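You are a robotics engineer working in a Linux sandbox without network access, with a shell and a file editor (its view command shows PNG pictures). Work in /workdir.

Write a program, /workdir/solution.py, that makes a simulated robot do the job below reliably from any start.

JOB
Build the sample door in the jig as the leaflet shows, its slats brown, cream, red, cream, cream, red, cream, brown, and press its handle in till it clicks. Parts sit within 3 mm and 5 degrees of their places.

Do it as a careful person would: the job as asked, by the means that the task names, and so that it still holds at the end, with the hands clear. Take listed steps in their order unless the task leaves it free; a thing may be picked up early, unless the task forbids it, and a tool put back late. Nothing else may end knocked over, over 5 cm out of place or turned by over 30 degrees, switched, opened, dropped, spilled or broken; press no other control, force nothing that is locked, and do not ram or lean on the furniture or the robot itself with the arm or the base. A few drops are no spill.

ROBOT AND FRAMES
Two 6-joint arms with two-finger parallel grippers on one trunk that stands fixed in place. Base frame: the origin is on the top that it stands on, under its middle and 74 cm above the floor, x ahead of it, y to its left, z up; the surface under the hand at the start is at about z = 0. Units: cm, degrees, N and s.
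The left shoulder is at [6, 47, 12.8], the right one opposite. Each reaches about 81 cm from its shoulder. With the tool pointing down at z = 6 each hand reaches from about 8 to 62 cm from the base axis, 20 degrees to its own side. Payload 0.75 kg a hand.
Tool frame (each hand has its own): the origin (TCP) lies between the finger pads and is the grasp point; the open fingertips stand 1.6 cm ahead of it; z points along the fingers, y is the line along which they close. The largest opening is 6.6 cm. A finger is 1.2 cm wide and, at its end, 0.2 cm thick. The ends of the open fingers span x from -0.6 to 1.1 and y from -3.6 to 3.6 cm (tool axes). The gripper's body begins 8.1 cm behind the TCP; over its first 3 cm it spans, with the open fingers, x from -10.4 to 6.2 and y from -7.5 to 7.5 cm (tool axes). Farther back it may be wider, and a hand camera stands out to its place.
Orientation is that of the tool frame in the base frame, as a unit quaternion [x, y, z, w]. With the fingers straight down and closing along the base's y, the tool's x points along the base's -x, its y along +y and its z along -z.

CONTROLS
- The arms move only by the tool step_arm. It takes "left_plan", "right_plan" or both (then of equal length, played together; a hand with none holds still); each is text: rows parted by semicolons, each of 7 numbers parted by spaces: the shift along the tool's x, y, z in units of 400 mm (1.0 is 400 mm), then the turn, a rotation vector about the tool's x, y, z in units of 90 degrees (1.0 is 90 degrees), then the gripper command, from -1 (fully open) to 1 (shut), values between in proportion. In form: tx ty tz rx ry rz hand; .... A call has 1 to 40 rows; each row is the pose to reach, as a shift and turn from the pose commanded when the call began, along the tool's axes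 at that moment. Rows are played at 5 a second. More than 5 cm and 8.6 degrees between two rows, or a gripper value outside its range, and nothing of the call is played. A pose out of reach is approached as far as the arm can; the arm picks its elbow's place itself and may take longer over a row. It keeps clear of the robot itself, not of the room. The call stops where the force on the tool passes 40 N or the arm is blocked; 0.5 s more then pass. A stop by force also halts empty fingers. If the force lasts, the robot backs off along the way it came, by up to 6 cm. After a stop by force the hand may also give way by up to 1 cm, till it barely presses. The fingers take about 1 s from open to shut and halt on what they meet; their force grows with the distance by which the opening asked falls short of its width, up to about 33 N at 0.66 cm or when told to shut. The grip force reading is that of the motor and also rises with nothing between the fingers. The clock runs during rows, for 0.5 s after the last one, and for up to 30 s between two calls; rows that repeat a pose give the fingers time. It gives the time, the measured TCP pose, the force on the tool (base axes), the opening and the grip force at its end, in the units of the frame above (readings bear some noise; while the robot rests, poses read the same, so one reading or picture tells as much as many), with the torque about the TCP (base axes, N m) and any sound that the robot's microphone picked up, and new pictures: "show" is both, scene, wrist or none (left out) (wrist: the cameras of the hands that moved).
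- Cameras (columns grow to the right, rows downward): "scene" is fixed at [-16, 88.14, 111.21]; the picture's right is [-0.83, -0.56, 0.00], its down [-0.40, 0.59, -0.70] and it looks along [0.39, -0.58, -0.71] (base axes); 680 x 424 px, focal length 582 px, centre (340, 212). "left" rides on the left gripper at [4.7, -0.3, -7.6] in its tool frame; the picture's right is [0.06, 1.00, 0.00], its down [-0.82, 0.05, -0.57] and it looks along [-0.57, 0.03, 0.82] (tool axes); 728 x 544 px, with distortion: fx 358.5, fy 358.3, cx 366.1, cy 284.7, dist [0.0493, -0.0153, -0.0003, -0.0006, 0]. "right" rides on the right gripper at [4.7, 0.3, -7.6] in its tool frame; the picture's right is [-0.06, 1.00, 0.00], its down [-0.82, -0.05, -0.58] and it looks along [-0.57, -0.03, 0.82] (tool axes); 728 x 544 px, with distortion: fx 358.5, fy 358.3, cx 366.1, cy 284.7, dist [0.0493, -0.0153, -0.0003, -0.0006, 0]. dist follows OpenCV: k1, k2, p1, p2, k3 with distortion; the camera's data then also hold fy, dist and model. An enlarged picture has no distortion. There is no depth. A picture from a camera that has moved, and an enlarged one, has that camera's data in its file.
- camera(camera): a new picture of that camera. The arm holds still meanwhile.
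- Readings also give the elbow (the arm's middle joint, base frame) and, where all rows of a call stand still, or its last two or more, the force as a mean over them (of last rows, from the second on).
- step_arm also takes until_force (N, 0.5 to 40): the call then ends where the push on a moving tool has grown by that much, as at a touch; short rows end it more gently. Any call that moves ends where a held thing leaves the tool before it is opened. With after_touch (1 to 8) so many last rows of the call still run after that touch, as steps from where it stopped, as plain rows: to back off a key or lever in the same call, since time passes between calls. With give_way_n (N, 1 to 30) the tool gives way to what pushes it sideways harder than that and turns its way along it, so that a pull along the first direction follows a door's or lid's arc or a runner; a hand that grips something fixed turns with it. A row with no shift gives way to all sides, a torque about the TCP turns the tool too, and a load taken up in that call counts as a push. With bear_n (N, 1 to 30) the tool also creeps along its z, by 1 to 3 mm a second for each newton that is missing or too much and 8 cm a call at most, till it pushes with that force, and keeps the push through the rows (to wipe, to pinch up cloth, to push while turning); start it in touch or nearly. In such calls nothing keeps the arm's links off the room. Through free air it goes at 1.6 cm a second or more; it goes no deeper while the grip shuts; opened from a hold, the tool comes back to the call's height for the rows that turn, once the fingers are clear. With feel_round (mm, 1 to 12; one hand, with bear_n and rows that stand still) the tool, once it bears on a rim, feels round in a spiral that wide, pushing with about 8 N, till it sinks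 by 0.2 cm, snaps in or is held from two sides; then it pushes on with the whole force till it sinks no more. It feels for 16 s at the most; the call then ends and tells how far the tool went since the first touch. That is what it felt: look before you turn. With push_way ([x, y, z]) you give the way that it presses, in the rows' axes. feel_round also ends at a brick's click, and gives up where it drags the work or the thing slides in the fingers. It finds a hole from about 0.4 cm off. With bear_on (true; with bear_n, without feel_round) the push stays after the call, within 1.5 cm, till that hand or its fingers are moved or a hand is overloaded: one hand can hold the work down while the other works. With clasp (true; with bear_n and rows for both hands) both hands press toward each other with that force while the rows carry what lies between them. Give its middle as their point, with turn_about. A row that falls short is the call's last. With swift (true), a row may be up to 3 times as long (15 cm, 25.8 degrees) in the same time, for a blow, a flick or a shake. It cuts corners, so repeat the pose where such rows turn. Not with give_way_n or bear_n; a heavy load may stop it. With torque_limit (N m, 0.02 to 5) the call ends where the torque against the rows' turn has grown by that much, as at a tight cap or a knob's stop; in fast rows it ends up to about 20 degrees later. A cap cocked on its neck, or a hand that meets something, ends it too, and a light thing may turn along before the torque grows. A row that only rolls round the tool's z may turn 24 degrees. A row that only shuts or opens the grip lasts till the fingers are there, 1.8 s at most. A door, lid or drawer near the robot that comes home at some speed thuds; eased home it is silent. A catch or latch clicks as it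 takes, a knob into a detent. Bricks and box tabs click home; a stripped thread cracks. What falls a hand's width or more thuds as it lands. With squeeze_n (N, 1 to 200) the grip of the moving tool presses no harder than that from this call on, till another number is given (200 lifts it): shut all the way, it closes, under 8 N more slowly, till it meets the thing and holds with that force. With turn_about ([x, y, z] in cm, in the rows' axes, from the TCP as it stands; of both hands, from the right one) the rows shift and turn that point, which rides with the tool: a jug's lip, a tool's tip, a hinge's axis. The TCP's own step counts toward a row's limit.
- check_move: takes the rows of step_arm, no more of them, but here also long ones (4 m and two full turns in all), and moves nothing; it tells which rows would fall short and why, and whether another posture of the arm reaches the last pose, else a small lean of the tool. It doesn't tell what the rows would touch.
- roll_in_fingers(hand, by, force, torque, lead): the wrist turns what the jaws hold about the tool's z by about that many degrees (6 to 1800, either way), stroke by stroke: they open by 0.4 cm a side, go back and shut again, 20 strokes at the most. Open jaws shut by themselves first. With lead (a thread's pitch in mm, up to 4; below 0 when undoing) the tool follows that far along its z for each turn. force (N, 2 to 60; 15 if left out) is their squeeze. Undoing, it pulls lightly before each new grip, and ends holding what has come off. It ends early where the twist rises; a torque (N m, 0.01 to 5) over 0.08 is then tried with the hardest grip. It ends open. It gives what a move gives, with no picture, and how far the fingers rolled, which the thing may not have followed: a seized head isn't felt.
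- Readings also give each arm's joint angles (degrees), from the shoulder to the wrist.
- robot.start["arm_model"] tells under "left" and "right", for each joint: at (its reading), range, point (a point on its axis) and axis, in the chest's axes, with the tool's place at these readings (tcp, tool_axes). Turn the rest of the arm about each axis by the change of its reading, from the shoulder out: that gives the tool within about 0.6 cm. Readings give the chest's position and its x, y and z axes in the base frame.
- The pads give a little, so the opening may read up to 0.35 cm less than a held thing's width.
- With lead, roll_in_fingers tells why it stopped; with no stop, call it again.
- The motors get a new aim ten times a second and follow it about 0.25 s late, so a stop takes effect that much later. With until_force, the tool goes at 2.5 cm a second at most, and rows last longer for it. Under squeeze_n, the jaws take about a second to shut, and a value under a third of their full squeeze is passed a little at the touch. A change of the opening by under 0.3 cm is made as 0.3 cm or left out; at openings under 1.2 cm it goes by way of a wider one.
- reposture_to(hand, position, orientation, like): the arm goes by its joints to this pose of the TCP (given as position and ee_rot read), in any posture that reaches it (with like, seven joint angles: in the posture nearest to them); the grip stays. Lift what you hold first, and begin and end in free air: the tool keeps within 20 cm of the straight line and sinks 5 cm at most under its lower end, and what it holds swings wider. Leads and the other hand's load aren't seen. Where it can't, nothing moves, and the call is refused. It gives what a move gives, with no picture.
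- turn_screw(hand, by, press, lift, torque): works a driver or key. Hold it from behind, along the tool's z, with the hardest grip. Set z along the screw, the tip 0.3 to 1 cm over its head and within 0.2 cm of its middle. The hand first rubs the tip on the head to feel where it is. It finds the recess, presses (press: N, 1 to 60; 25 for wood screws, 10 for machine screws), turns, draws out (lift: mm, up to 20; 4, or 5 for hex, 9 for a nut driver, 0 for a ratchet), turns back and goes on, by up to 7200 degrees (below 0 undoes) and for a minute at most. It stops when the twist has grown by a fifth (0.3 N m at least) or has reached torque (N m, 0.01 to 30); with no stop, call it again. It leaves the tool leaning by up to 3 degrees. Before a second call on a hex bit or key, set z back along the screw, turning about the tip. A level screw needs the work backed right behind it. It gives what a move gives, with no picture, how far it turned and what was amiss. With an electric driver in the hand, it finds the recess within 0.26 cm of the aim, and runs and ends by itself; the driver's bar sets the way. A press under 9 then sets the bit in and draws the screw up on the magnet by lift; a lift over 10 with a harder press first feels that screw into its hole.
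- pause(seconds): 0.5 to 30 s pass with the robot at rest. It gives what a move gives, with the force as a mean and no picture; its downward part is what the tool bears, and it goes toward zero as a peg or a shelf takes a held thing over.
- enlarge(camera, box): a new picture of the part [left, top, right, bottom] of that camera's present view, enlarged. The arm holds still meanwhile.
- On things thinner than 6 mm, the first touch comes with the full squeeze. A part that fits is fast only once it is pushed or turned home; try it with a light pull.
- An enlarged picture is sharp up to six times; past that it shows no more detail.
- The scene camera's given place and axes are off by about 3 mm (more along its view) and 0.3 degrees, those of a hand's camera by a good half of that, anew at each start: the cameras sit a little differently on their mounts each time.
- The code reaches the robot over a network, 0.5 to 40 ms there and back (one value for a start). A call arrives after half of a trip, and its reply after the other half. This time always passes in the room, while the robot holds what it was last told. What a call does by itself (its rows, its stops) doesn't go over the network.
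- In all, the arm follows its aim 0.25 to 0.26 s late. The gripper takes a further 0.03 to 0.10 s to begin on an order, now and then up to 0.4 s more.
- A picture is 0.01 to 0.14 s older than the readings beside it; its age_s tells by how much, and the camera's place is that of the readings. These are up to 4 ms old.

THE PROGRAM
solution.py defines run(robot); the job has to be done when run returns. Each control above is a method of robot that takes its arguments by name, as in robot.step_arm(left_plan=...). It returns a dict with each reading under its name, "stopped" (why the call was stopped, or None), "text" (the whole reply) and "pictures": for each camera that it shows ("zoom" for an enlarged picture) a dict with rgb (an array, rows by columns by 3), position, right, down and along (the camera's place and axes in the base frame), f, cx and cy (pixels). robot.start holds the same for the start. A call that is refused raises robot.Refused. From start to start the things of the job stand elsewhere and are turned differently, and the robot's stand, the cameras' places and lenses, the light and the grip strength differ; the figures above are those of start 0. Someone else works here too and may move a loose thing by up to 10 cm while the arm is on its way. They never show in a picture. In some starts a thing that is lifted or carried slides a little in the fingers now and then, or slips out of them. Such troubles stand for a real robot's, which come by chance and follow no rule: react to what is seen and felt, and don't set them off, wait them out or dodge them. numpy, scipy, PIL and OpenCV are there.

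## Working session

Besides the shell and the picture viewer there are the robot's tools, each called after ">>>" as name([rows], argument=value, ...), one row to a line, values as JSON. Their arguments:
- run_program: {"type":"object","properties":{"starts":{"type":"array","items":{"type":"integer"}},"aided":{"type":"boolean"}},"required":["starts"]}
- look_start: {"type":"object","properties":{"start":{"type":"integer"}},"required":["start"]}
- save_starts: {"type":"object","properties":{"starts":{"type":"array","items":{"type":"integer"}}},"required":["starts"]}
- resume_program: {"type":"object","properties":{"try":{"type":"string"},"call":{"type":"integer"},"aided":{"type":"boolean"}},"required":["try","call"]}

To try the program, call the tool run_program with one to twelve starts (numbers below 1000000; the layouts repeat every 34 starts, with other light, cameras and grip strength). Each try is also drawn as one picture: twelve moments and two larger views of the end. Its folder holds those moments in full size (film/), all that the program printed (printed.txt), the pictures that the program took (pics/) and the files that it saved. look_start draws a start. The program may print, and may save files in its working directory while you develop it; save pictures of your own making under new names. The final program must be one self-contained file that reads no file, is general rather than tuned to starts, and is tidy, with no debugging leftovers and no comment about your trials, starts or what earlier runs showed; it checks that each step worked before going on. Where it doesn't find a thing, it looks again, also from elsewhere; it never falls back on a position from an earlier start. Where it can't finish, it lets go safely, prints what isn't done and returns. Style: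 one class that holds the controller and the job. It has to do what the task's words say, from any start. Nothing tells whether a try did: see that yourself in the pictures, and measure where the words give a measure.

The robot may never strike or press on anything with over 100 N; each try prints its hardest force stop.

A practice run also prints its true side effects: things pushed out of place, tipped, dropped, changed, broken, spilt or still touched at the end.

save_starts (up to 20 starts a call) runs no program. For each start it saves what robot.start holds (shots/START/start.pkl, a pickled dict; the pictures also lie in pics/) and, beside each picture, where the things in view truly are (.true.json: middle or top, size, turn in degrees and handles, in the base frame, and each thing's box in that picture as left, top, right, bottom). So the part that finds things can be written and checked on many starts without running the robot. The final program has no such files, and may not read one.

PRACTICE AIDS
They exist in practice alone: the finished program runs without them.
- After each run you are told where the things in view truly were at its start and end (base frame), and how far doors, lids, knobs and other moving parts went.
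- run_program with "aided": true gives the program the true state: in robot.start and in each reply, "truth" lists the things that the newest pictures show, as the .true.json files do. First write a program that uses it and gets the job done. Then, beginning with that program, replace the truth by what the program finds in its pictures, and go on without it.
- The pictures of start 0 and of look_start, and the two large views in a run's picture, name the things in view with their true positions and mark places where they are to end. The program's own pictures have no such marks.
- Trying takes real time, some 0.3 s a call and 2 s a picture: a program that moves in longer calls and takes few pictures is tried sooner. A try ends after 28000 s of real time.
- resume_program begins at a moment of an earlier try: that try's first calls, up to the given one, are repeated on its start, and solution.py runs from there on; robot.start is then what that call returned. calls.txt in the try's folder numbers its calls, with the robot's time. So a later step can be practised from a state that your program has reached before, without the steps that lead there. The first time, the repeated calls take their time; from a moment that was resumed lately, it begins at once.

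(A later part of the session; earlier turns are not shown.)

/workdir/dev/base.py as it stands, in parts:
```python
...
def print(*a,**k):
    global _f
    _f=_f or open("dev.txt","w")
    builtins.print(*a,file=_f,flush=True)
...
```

```bash
cd /workdir; sed -n 674,737p solution.py; echo ......; sed -n 1019,1450p solution.py
```

```text
    which, site = np.nonzero(facing.max(-1) > 0)
    front, back = facing[which, site].max(-1), facing[which, site].min(-1)
    centres, halves, outs = (carry(poses, middle + step)[which, site] for step in (0, half, 0.3 * out))
    centre, along = project(view, centres), project(view, halves) - project(view, centres)
    x, y = np.rint(centre).clip(0, view.size - 1).astype(int).T
    edge = view.edges[np.rint(np.arctan2(along[:, 1], along[:, 0]) / np.pi * EDGE_BINS).astype(int) % EDGE_BINS, y, x]
    weight = np.minimum(length(along) / 2.5, 1) * np.minimum(front / 0.3, 1) * np.where(half[site, 0] > 0, 1, 1.5)
    tints, free = look_up(view, outs)
    rim = weight * view.free[y, x] * free * (back < 0) * (centres[:, 2] < 8)

    def mean(values, weights):
        return np.bincount(which, values * weights, len(poses)) / (np.bincount(which, weights, len(poses)) + 1.5)
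    top, seen = look_up(view, carry(poses, top_of(model, poses[0])))
    fills = np.array([(likeness(top, stuff) * seen).sum(1) / (seen.sum(1) + 1.5) for stuff in stuffs])
    around = np.max([likeness(tints, ground) for ground in view.grounds], 0)
    score = 2 * mean(edge, weight * view.free[y, x]) + 1.5 * fills.max(0) + mean(around, rim)
    score += 0.7 * hollow_score(view, model, poses) if model.hollow else 0
    return score / 4.5, fills.argmax(0), mean(view.free[y, x], weight)


def prepare_search(view, bodies, ledges=()):
    """Gives a view its line segments and maps of its edges, its tints and what the bodies and the robot leave free.

    The bodies' green tops at the heights in ledges count as free, too.
    """
    grid, packed = np.stack(np.meshgrid(*[np.arange(2, n, 4) for n in view.size]), -1), screens_of(view, bodies)

    def open_down_to(height):
        return ~hidden(packed, on_level(view, grid, height).reshape(-1, 3), view.pose[:3, 3]).reshape(grid.shape[:2])
    areas = [open_down_to(0)] + [open_down_to(height + 0.05) & ~open_down_to(height - 0.05) for height in ledges]
    areas = [cv2.erode(area.astype(np.uint8), np.ones((3, 3))) for area in areas]
    view.tints = tints_of(view, (areas[0] > 0) & on_bench(on_level(view, grid, 0)))
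    view.grounds = ("bench", "green") if ledges else ("bench",)
    view.free = cv2.resize(sum(areas), view.size, interpolation=cv2.INTER_NEAREST) > 0
    view.free[:3], view.free[-3:], view.free[:, :3], view.free[:, -3:] = False, False, False, False
    gx, gy = (cv2.Sobel(view.tone, -1, *order, scale=1.5 / 8) for order in ((1, 0), (0, 1)))
    maps, steps, total = [], np.linspace(-3.5, 3.5, 15), np.ones((1, 3))
    for angle in np.arange(EDGE_BINS) * np.pi / EDGE_BINS:
        cos, sin, streak = float(np.cos(angle)), float(np.sin(angle)), np.zeros((9, 9), np.float32)
        np.add.at(streak, tuple(np.rint(4 + np.outer((sin, cos), steps)).astype(int)), 1 / len(steps))
        across, along = (np.sqrt(cv2.transform(cv2.filter2D(a * gx + b * gy, -1, streak) ** 2, total))
                         for a, b in ((-sin, cos), (cos, sin)))
        ridge = across - 0.7 * cv2.GaussianBlur(across, (0, 0), 3.0) - along
        evidence = np.clip(np.log(np.maximum(ridge, 1e-3) / 1.5), -1, 1.2)
        maps.append(np.maximum(evidence, cv2.dilate(evidence, np.ones((3, 3))) - 0.4))
    view.edges = np.array(maps)
    finder = cv2.createLineSegmentDetector(quant=1.2)
    found = [finder.detect(view.tone[..., k].astype(np.uint8))[0] for k in (0, 2)]
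    segments = np.concatenate([np.zeros((0, 1, 4))] + [lines for lines in found if lines is not None]).reshape(-1, 2, 2)
    middle = segments.mean(1).astype(int).clip(0, view.size - 1)
    view.segments = segments[view.free[middle[:, 1], middle[:, 0]] & (length(segments[:, 1] - segments[:, 0]) > 18)]


def guesses(view, model, rest):
    """Poses of a resting shape that put one of its long edges on a line segment of the picture, from either end."""
    sites, segments, poses = model.sites, np.concatenate([view.segments, view.segments[:, ::-1]]), []
    for edge in np.unique(sites.edge[sites.convex & (sites.half[:, 0] > 0)]):
        middles, halves = sites.middle[sites.edge == edge], sites.half[sites.edge == edge]
        half = halves.sum(0) / 0.72
        ends = carry(rest, middles.mean(0) + np.array([-half, half]))
        for start, stop in (ends, ends[::-1]) if half[0] > 0.6 * model.half[0] else ():
            first, share = on_level(view, segments[:, 0], start[2]), np.ones(len(segments))
            for _ in range(3):
                height = start[2] + np.minimum(share, 1)[:, None] * (stop[2] - start[2])
......
    def send(self, hand, aims):
        """Plays these aims as rows, with more rows where they lie far apart. True if nothing cut it short."""
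        arm, rows = self.arms[hand], []
        for before, after in itertools.pairwise([arm.aim, *aims]):
            far, angle = apart(before, after)
            count = 1 + int(max(far / 4.8, angle / 8.2))
            rows += list(between(before, after, np.arange(1, count + 1) / count))
        while rows:
            steps = step_of(inverse(arm.aim) @ np.array(rows[:40]))
            count = np.argmax(np.r_[length(steps[:, 3:]), 180] > 150)
            numbers = np.c_[steps[:count] / ([40] * 3 + [90] * 3), np.full(count, 1 - 2 * arm.opening / OPEN)]
            plan = ";".join(" ".join(f"{number:.6f}" for number in row) for row in numbers)
            self.reading = self.robot.step_arm(**{hand + "_plan": plan})
            arm.aim, rows = rows[count - 1], rows[count:]
            self.clicked |= any(sound in str(self.reading.get("heard")) for sound in ("snap", "click"))
            if self.reading["stopped"] or "out of reach" in self.reading["text"]:
                arm.aim, arm.goal, arm.adrift = self.read_pose(hand), self.read_joints(hand), True
                return False
        return True

    def anchor(self, hand):
        """Gives the arm an aim that is known exactly, which it isn't at the start or after a stop."""
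        arm, aim = self.arms[hand], shift(0, 0, 0.5) @ self.read_pose(hand)
        try:
            self.reading = self.robot.reposture_to(hand=hand, position=aim[:3, 3].tolist(),
                                                   orientation=Rotation.from_matrix(aim[:3, :3]).as_quat().tolist(),
                                                   like=list(self.reading[hand + "_joint angles"]))
        except self.robot.Refused:
            return
        arm.aim, arm.goal, arm.adrift = aim, self.read_joints(hand), bool(self.reading["stopped"])

    def play(self, hand, joints):
        """Takes the arm through rows of true joint angles, with its aim ahead by what friction and weight take."""
        arm = self.arms[hand]
        read = joints - self.bend(hand, joints - self.bend(hand, joints))
        aims = read + arm.trim - SAG * gravity_load(read)
        for row, aim in zip(read, aims):
            arm.way, arm.goal = np.clip(arm.way + (row - arm.goal) / 0.06, -1, 1), row
            aim += FRICTION * arm.way
        return self.send(hand, link_poses(shoulder_of(hand), aims)[2])

    def glide(self, hand, tools, pace=1.5):
        """Moves the tool on straight lines through these poses, by about pace cm a row."""
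        rows, goal = [], self.arms[hand].goal
        here = link_poses(self.shoulder(hand), goal + self.bend(hand, goal))[2]
        for before, after in itertools.pairwise([here, *tools]):
            far, angle = apart(before, after)
            count = int(np.ceil(max(far, angle / 4, 0.01) / pace))
            rows += list(between(before, after, np.arange(1, count + 1) / count))
        joints = self.solve(hand, np.array(rows))
        if slack(joints).min() < -2.5:
            raise Setback(f"the {hand} arm can't follow this line")
        crowded = self.gap_to_other(hand, joints) < min(1.2, self.gap_to_other(hand) - 0.1)
        if crowded and not self.arms[OTHER[hand]].held and not self.step_aside(OTHER[hand]):
            raise Setback(f"the {OTHER[hand]} arm can't get out of the way")
        return self.play(hand, joints)

    def step_aside(self, hand):
        """Takes an arm back to its own side; False if there is no free way."""
        way = self.find_path(hand, PARKED[hand], 400)
        if way is not None:
            self.follow(hand, way)
        return way is not None

    def settle(self, hand, tool, within=0.12, tries=5):
        """Nudges the joints till the tool is at this pose or meets something; gives the distance that is left.

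        The wrist moves in jerks, so the big joints make up for it.
        """
        arm, trim = self.arms[hand], self.arms[hand].trim
        for attempt in range(tries + 1):
            now, wanted = self.tool(hand), tool.copy()
            far, angle = apart(now, tool)
            if unit(now[:3, 3] - tool[:3, 3]) @ self.reading[hand + "_force"] > 12:
                arm.trim = trim
                self.glide(hand, [now])
                break
            if attempt == tries or (far < within and angle < 0.55):
                break
            if angle < 0.45:
                wanted[:3, :3] = now[:3, :3]
            error = np.clip(self.solve(hand, wanted) - self.joints(hand), -1.5, 1.5)
            error[3:] *= abs(error[3:]) > 0.17
            way = np.where(abs(error) > 0.04, np.sign(error), arm.way)
            nudge = error * (1 if attempt < 2 else 0.75) + 0.85 * FRICTION * (way - arm.way)
            aim = joints_for(shoulder_of(hand), arm.aim) + nudge
            arm.way, arm.goal = way, self.read_joints(hand) + error
            arm.trim = np.clip(aim - arm.goal + SAG * gravity_load(arm.goal) - FRICTION * way, -1.5, 1.5)
            if not self.play(hand, (arm.goal + self.bend(hand, arm.goal))[None]):
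                return np.inf
        return far

    def grip(self, hand, opening):
        arm = self.arms[hand]
        arm.opening = min(opening, OPEN)
        self.send(hand, [arm.aim])
        for _ in range(3):
            before = self.width(hand)
            if abs(before - arm.opening) < 0.2:
                break
            self.send(hand, [arm.aim])
            if abs(self.width(hand) - before) < 0.03:
                break

    def follow(self, hand, way):
        """Goes along the corners of a way, easing into and out of each."""
        if self.arms[hand].adrift:
            self.anchor(hand)
        rows = []
        for a, b in itertools.pairwise(way):
            fine = np.linspace(a, b, 30)
            far, angle = apart(*(link_poses(np.eye(4), part)[2] for part in (fine[:-1], fine[1:])))
            effort = np.max([far / 4.2, angle / 7.6, np.full(29, abs(b - a).max() / 29 / 9)], 0) + 1e-6
            effort = np.r_[0, np.cumsum(effort)]
            strides = np.minimum(np.arange(1, np.ceil(effort[-1]) + 3), 2.5)
            strides = np.minimum(strides, strides[::-1])
            shares = np.interp(np.cumsum(strides) / strides.sum(), effort / effort[-1], np.linspace(0, 1, 30))
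            rows += list(a + np.outer(shares, b - a))
        self.arms[hand].trim = np.zeros(6)
        if not self.play(hand, np.array(rows)):
            raise Setback(f"the {hand} arm was stopped on its way")

    def go(self, hand, goal, then=()):
        """Moves an arm to these joint angles; the other makes way for that, and for the rows that then follow."""
        other = OTHER[hand]
        crowded = self.gap_to_other(hand, np.vstack([goal, *then])) < (0.3 if self.arms[other].held else 2)
        way = None if crowded else self.find_path(hand, goal)
        if way is None and not self.arms[other].held and not self.step_aside(other) and self.step_aside(hand):
            self.step_aside(other)
        if way is None and self.gap_to_other(hand, goal) > 0.3:
            way = self.find_path(hand, goal, 500)
        if way is None:
            raise Setback(f"no free way for the {hand} arm")
        self.follow(hand, way)

    # ------------------------------------------------------------ looking

    def viewpoint(self, hand, points, toward, distance, leeway=15.0, avoid=(), glass=(), without=()):
        """Joint angles at which a hand's camera sees the points, from about this direction and distance, or None.

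        The boxes in avoid are kept clear of and looked past; those in glass and the things in without are only
        kept clear of.
        """
        count, middle = 1500, points.mean(0)
        back = unit(unit(np.array(toward, float)) + self.random.normal(0, np.radians(leeway), (count, 3)))
        far = distance * self.random.uniform(0.85, 1.3, count)
        right = unit(np.cross(back, self.random.normal(size=(count, 3))))
        cameras = shift(*(middle + back * far[:, None]).T)
        cameras[:, :3, :3] = np.stack([right, np.cross(right, back), -back], -1)
        cameras = cameras @ turn("x", -self.random.uniform(5, 28, count))
        mount = self.mount(hand)
        joints = self.solve(hand, cameras @ inverse(mount))
        cost = (np.degrees(np.arccos(np.clip(back @ unit(np.array(toward, float)), -1, 1))) / leeway
                + 3 * abs(far / distance - 1) + length((joints - self.joints(hand)) * JOINT_WEIGHT) / 60)
        lens = self.arms[hand].lens
        pixels = project(lens, points, cameras)
        fingers = solids([(inverse(mount), finger_boxes(self.span(hand)))])
        chosen = np.nonzero(slack(joints) > 3)[0]
        local = carry(inverse(cameras[chosen]), points)
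        behind_fingers = hidden(fingers, local.reshape(-1, 3), np.zeros(3)).reshape(local.shape[:2])
        seen = in_picture(lens, pixels[chosen], 15) & ~behind_fingers
        cost[chosen] += 8 * (1 - seen.mean(1))
        gaps = self.gap_meter(hand, self.room() + [*avoid, *glass], held=self.arms[hand].held)
        blockers, best = solids(self.room(without)[1:] + list(avoid)), (np.inf, None)
        for k in chosen[np.argsort(cost[chosen])][:120]:
            if cost[k] < best[0] and gaps(joints[k])[0] > 2.5:
                best = min(best, (cost[k] + 8 * hidden(blockers, points, cameras[k, :3, 3]).mean(), k))
        if best[1] is None and leeway < 45:
            return self.viewpoint(hand, points, toward, 1.05 * distance, leeway + 12, avoid, glass, without)
        return None if best[1] is None else joints[best[1]]

    def sight_jig(self, view):
        """Fits the jig in a view and learns from it where that arm truly is."""
        free = self.camera_freedom(view)
        fit_edges([view], [self.jig], self.things()[1:], [free])
        good = self.jig.shown > 50 and self.jig.found > 0.75
        if good:
            self.learn(free)
        return good

    # ------------------------------------------------------------ finding things

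    def look_from(self, hand, points, toward, distance, leeway=15.0, zoom=False, without=()):
        """Takes a hand's camera to where it sees the points and gives its view, or None where it can't get there."""
        if not self.arms[hand].held:
            self.arms[hand].opening = OPEN
        joints = self.viewpoint(hand, points, toward, distance, leeway, without=without)
        if joints is None:
            return None
        try:
            self.go(hand, joints)
        except Setback:
            return None
        return self.take_picture(hand, points if zoom else None)

    def find_jig(self):
        """Looks over the bench till the jig shows, then at it from many sides to learn how the arms truly stand."""
        for attempt in range(16):
            hand = HANDS[attempt % 2]
            middle = np.array([34, 4 * SIDE[hand], 0]) + self.random.normal(0, attempt, 3) * (0.7, 1.5, 0)
            view = self.look_from(hand, middle + corners(box(9, 20, 0)), (-0.45, 0.3 * SIDE[hand], 1), 40)
            if view is None:
                continue
            prepare_search(view, [])
            for jig in sorted(search(view, "jig", np.eye(4), self.random), key=lambda jig: -jig.rank)[:3]:
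                self.jig = jig
                if jig.score > 0.4 and jig.share > 0.6 and self.sight_jig(view):
                    break
                self.jig = None
            if self.jig:
                break
        else:
            raise Setback("the jig isn't to be seen")
        self.jig.pose = self.jig.pose @ turn("z", 180 * (self.jig.pose[1, 0] < 0))
        points = carry(self.jig.pose, corners(box(12, 2, POCKET_TOP))[1::2])
        sides = [(-0.3, 0.5, 1), (-1, 0.5, 1), (0.2, 1, 1), (-0.5, 1, 0.5), (-1, 0.2, 0.5)]
        for hand in (hand, OTHER[hand]):
            good = 0
            for side in 3 * sides:
                view = self.look_from(hand, points, np.multiply(side, (1, SIDE[hand], 1)), 25, without=[self.jig])
                good += bool(view and self.sight_jig(view))
                if good == len(sides):
                    break
            if good < 3:
                raise Setback(f"the {hand} camera can't make out the jig")
        from_shoulder = inverse(self.shoulder(hand)) @ self.jig.pose
        self.errors[:3] = 0
        self.jig.pose = self.shoulder(hand) @ from_shoulder

    def find_leaflet(self):
        """Finds the leaflet, which stands within the arms' reach, and with it the wall behind."""
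        for attempt in range(8):
            hand = HANDS[attempt % 4 == 3]
            middle = np.array([self.jig.pose[0, 3] + 18, 28 * SIDE[hand] + self.random.normal(0, 3 * attempt), 6])
            view = self.look_from(hand, middle + corners(box(4, 24, 6)), (-1, 0.1 * SIDE[hand], 0.9), 48)
            if view is None:
                continue
            prepare_search(view, [self.jig])
            for leaflet in sorted(search(view, "leaflet", RESTS["leaflet"][0], self.random), key=lambda s: -s.rank)[:4]:
                standing = freedom([leaflet], shift(*leaflet.pose[:3, 3]), [0.5, 1, 0, 0, 1, 2])
                fit_edges([view], [leaflet], [], [self.camera_freedom(view), standing])
                if leaflet.score > 0.35 and leaflet.share > 0.45 and leaflet.found > 0.5 and leaflet.pose[0, 1] > 0:
                    self.fixtures["leaflet"] = leaflet
                    return

    def known(self):
        """How many parts of each kind and stuff are built in, held or known on the bench."""
        held = [arm.held for arm in self.arms.values() if arm.held]
        return Counter((part.kind, part.stuff) for part in self.built + self.loose + held)

    def missing(self):
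        return Counter(STEPS) - self.known()

    def surplus(self):
        """The loose parts of which there seem to be more than the door needs, so that some must be mistaken."""
        return [part for part in self.loose if (part.kind, part.stuff) in self.known() - Counter(STEPS)]

    def recheck(self, view, part):
        """A known part as a prepared view bears it out."""
        foot = footing(part.pose)
        return polish(view, part.kind, inverse(foot) @ part.pose, foot[None], self.random)[0]

    def possible(self, part):
        """Whether a part in this pose stays out of the bench and of what is fixed on it."""
        packed = solids([(np.eye(4), TABLE)] + [(thing.pose, thing.shape.boxes) for thing in self.fixed()])
        return gap_to(packed, carry(part.pose, part.shape.spheres[:, :3]), np.zeros(1)) > 0.25

    def notice(self, view):
        """Brings what is known of the bench up to date with a view."""
        prepare_search(view, self.fixed())
        kinds = {kind for kind, _ in STEPS[len(self.built):]} | ({"stand"} - set(self.fixtures))
        sightings = [sighting for kind in sorted(kinds) for sighting in search(view, kind, RESTS[kind][0], self.random)]
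        kept = []
        for sighting in sorted(sightings, key=lambda sighting: -sighting.rank):
            if sighting.score > 0.5 and sighting.share > 0.45 and covered(view, sighting, kept) < 0.3:
                kept.append(sighting)
        for part in self.loose:
            again = self.recheck(view, part)
            if again.share > 0.75 and covered(view, part, [other for other in self.loose if other is not part]) < 0.2:
                part.rank = min(part.rank, again.rank + 0.2)
        self.loose = [part for part in self.loose if part.rank > 0.75]
        for sighting in kept:
            rivals = [part for part in self.loose if overlap(view, sighting, part) > 0.4]
            if sighting.kind == "stand":
                if sighting.rank > 1:
                    self.fixtures["stand"] = sighting
            elif sighting.rank > max([0.75] + [np.inf if part.examined else part.rank for part in rivals]):
                self.loose = [part for part in self.loose if not among(part, rivals)] + [sighting]
        near = length(BENCH - view.pose[:3, 3]) < 55
        self.unseen *= 1 - 0.85 * cv2.blur((look_up(view, BENCH)[1] & near).astype(float), (3, 3)) ** 2

    def strays(self, view):
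        """Sightings of missing parts in any posture that they may have fallen into, best first."""
        prepare_search(view, self.fixed(), LEDGES)
        known = [part for part in self.loose if self.recheck(view, part).score > 0.6]
        missing, found = self.missing(), []
        for kind in sorted({kind for kind, _ in missing}):
            for rest, (rise, tilt) in itertools.product(RESTS[kind], POSTURES):
                rest = shift(0, 0, rise + SHAPES[kind].half[0] * np.sin(np.radians(tilt))) @ turn("y", tilt) @ rest
                found += [stray for stray in search(view, kind, rest, self.random, 8)
                          if (kind, stray.stuff) in missing and stray.score > 0.45 and stray.rank > 0.65
                          and covered(view, stray, known) < 0.5 and self.possible(stray)]
        return sorted(found, key=lambda stray: -stray.rank)

    def tell_rail(self, part, views):
        """Settles by close views which kind a rail is and on which side its slot lies; True if it was mistaken."""
        if part.kind not in ("rail", "slotted rail"):
            return False
        turned = part.pose @ turn("x", 180)
        top, bottom = ([shows_slot(view, pose) for view in views] for pose in (part.pose, turned))
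        if any(top) and part.kind == "rail":
            part.kind = "slotted rail"
        elif any(bottom) and not any(top):
            part.kind, part.pose = "slotted rail", turned
        elif part.kind == "slotted rail" and False in top and not any(top):
            part.kind, part.pose = "rail" if False in bottom or ("rail", "oak") in self.missing() else part.kind, turned
        else:
            return False
        part.shape, part.inspected, part.examined = SHAPES[part.kind], True, True
        return True

    def locate(self, strays, views):
        """Fits each guess at a stray part freely in all the views, also turned over; gives the best fit, or None."""
        fits, others = [], self.things()
        for stray in strays:
            free = freedom([stray], stray.pose, [1, 1, 1, 10, 7, 7])
            fit_edges(views, [stray], others, [free, *map(self.camera_freedom, views)])
            for over in (0, 180) if stray.shape.hollow else (0,):
                pose = stray.pose @ turn("x", over)
                ratings = [outline_score(view, stray.shape, [stray.stuff], pose[None]) for view in views]
                scores, _, shares = np.hstack(ratings)
                score = scores @ shares / (shares.sum() + 0.01)
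                if stray.shown > 30 and stray.found > 0.6 and score > 0.45 and self.possible(stray):
                    fits.append(Record(merit=stray.found + 2 * score, stray=stray,
                                       poses=[pose, *(view.pose for view in views)]))
        if not fits:
            return None
        best = max(fits, key=lambda fit: fit.merit)
        stray = best.stray
        for thing, pose in zip((stray, *views), best.poses):
            thing.pose = pose
        self.tell_rail(stray, views)
        for rest in RESTS[stray.kind]:
            for level in footing(stray.pose) @ turn("z", np.array([0, 180]))[:, None] @ rest @ stray.shape.flips:
                far, angle = apart(level, stray.pose)
                stray.pose = next(iter(level[(far < 0.4) & (angle < 4)]), stray.pose)
        return stray

    def examine(self, strays, view):
        """Makes sure of a stray part, and of how it lies, from both its sides; strays are a first view's guesses."""
        guess, views = strays[0], [Record(**vars(view))]
        points, side = carry(guess.pose, corners(guess.shape.bounds)), footing(guess.pose)[:3, 1]
        self.loose.append(guess)
        for sign in (1, -1):
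            looks = (self.look_from(hand, points, sign * side + (0, 0, 1.3), 26, 12, without=[guess])
                     for hand in HANDS[::1 if guess.pose[1, 3] > 0 else -1])
            views += itertools.islice(filter(None, looks), 1)
        self.loose.pop()
        for other in views[1:]:
            prepare_search(other, self.fixed(), LEDGES)
        stray = self.locate(strays, views) if len(views) > 1 else None
        if stray:
            stray.rank, stray.inspected, stray.examined = 1.3, True, True
            self.loose = [part for part in self.loose if min(overlap(other, stray, part) for other in views) < 0.5]
            self.loose.append(stray)

    def hunt(self, view):
        """Looks in a view for the missing parts, however they lie, and examines the two likeliest spots."""
        strays = self.strays(view)
        for _ in range(2):
            rivals = [stray for stray in strays if overlap(view, stray, strays[0]) > 0.5]
            if rivals:
                self.examine(rivals[:6], view)
            missing = self.missing()
            strays = [stray for stray in strays if not among(stray, rivals) and (stray.kind, stray.stuff) in missing]

    def search_bench(self, done, looks):
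        """Looks where the bench has been seen least, till done() holds; tells whether it does."""
        for _ in range(looks):
            if done():
                break
            doubtful = [part for part in self.surplus() if not part.inspected]
            if doubtful:
                self.inspect(min(doubtful, key=lambda part: part.rank))
                continue
            open_bench = gap_to(solids(self.room(self.loose)[1:]), BENCH[:, :, None] + (0, 0, 1), np.zeros(1)) > 0.5
            wanted = cv2.GaussianBlur(self.unseen * open_bench, (0, 0), 2.5) * open_bench
            spot = BENCH[np.unravel_index(wanted.argmax(), wanted.shape)]
            hand = HANDS[int(spot[1] + self.random.normal(0, 4) < 0)]
            hand = OTHER[hand] if self.arms[hand].held else hand
            patch = length(BENCH - spot) < 13
            toward = unit(np.array([20, 25 * SIDE[hand], 70]) - spot)
            view = self.look_from(hand, BENCH[patch & open_bench][::2], toward, 35, without=self.loose)
            self.unseen[patch] *= 0.6
            if view:
                self.sight_jig(view)
                view.pose = self.camera_pose(hand, view.read)
                if self.disturbed:
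                    self.hunt(view)
                self.notice(view)
        return done()

    def inspect(self, part):
        """Looks at a part from its side, which also shows whether a groove lies there."""
        spot, points = part.pose[:3, 3], carry(part.pose, corners(part.shape.bounds))
        part.inspected, hand = True, HANDS[int(spot[1] < 0)]
        side = unit(np.cross(part.pose[:3, 0], [0, 0, 1]))
        side *= np.sign(side @ (shoulder_of(hand)[:3, 3] - spot))
        for hand, sign in itertools.product((hand, OTHER[hand]), (1, -1)):
            view = self.look_from(hand, points, sign * side + (0, 0, 1.1), 28, 10, without=[part])
            if view is None:
                continue
            known, part.rank = list(self.loose), 0.76
            self.notice(view)
            fresh = [other for other in self.loose if not among(other, known) and length(other.pose[:3, 3] - spot) < 9]
            slant = abs(unit(view.pose[:3, 3] - spot) @ side)
            for other in fresh:
                same = (other.kind, other.stuff) == (part.kind, part.stuff)
                sideways = other.shape.hollow and abs(other.pose[2, 2]) < 0.7
                other.inspected = (same or other.share > 0.7) and (slant > 0.35 or not sideways)
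            if not among(part, self.loose):
                break
        if not any(length(other.pose[:3, 3] - spot) < 9 and other.kind == part.kind for other in self.loose):
            self.forget(part, spot, 9)

    def survey(self):
        self.find_jig()
        self.find_leaflet()
        self.search_bench(lambda: not self.missing() and "stand" in self.fixtures, 24)
        self.surveyed = True

    # ------------------------------------------------------------ choosing grasps
```

```bash
cd /workdir; cat > dev/sheet.py <<'EOF'
import sys, glob, cv2, numpy as np, os
run, out = sys.argv[1], sys.argv[2]
lo, hi = int(sys.argv[3]), int(sys.argv[4])
files = sorted((int(os.path.basename(f).split('_')[0]), f) for f in glob.glob(f'/workdir/runs/{run}/pics/*.png'))
files = [(n, f) for n, f in files if lo <= n <= hi]
if len(sys.argv) > 5: files = [(n, f) for n, f in files if n in map(int, sys.argv[5].split(','))]
ims = []
for n, f in files:
    im = cv2.resize(cv2.imread(f), (400, 300)); t = os.path.basename(f)[:-4]
    cv2.putText(im, t, (2, 14), 0, .5, (0, 0, 0), 3); cv2.putText(im, t, (2, 14), 0, .5, (0, 255, 255), 1); ims.append(im)
c = 4
while len(ims) % c: ims.append(0 * ims[0])
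cv2.imwrite(out, np.vstack([np.hstack(ims[i:i + c]) for i in range(0, len(ims), c)])); print([n for n, _ in files])
EOF
python dev/sheet.py 051_start118 /tmp/s1.png 775 823
```

```text
[775, 778, 783, 790, 796, 798, 800, 802, 804, 806, 808, 810, 812, 814, 816, 818, 821, 823]
```

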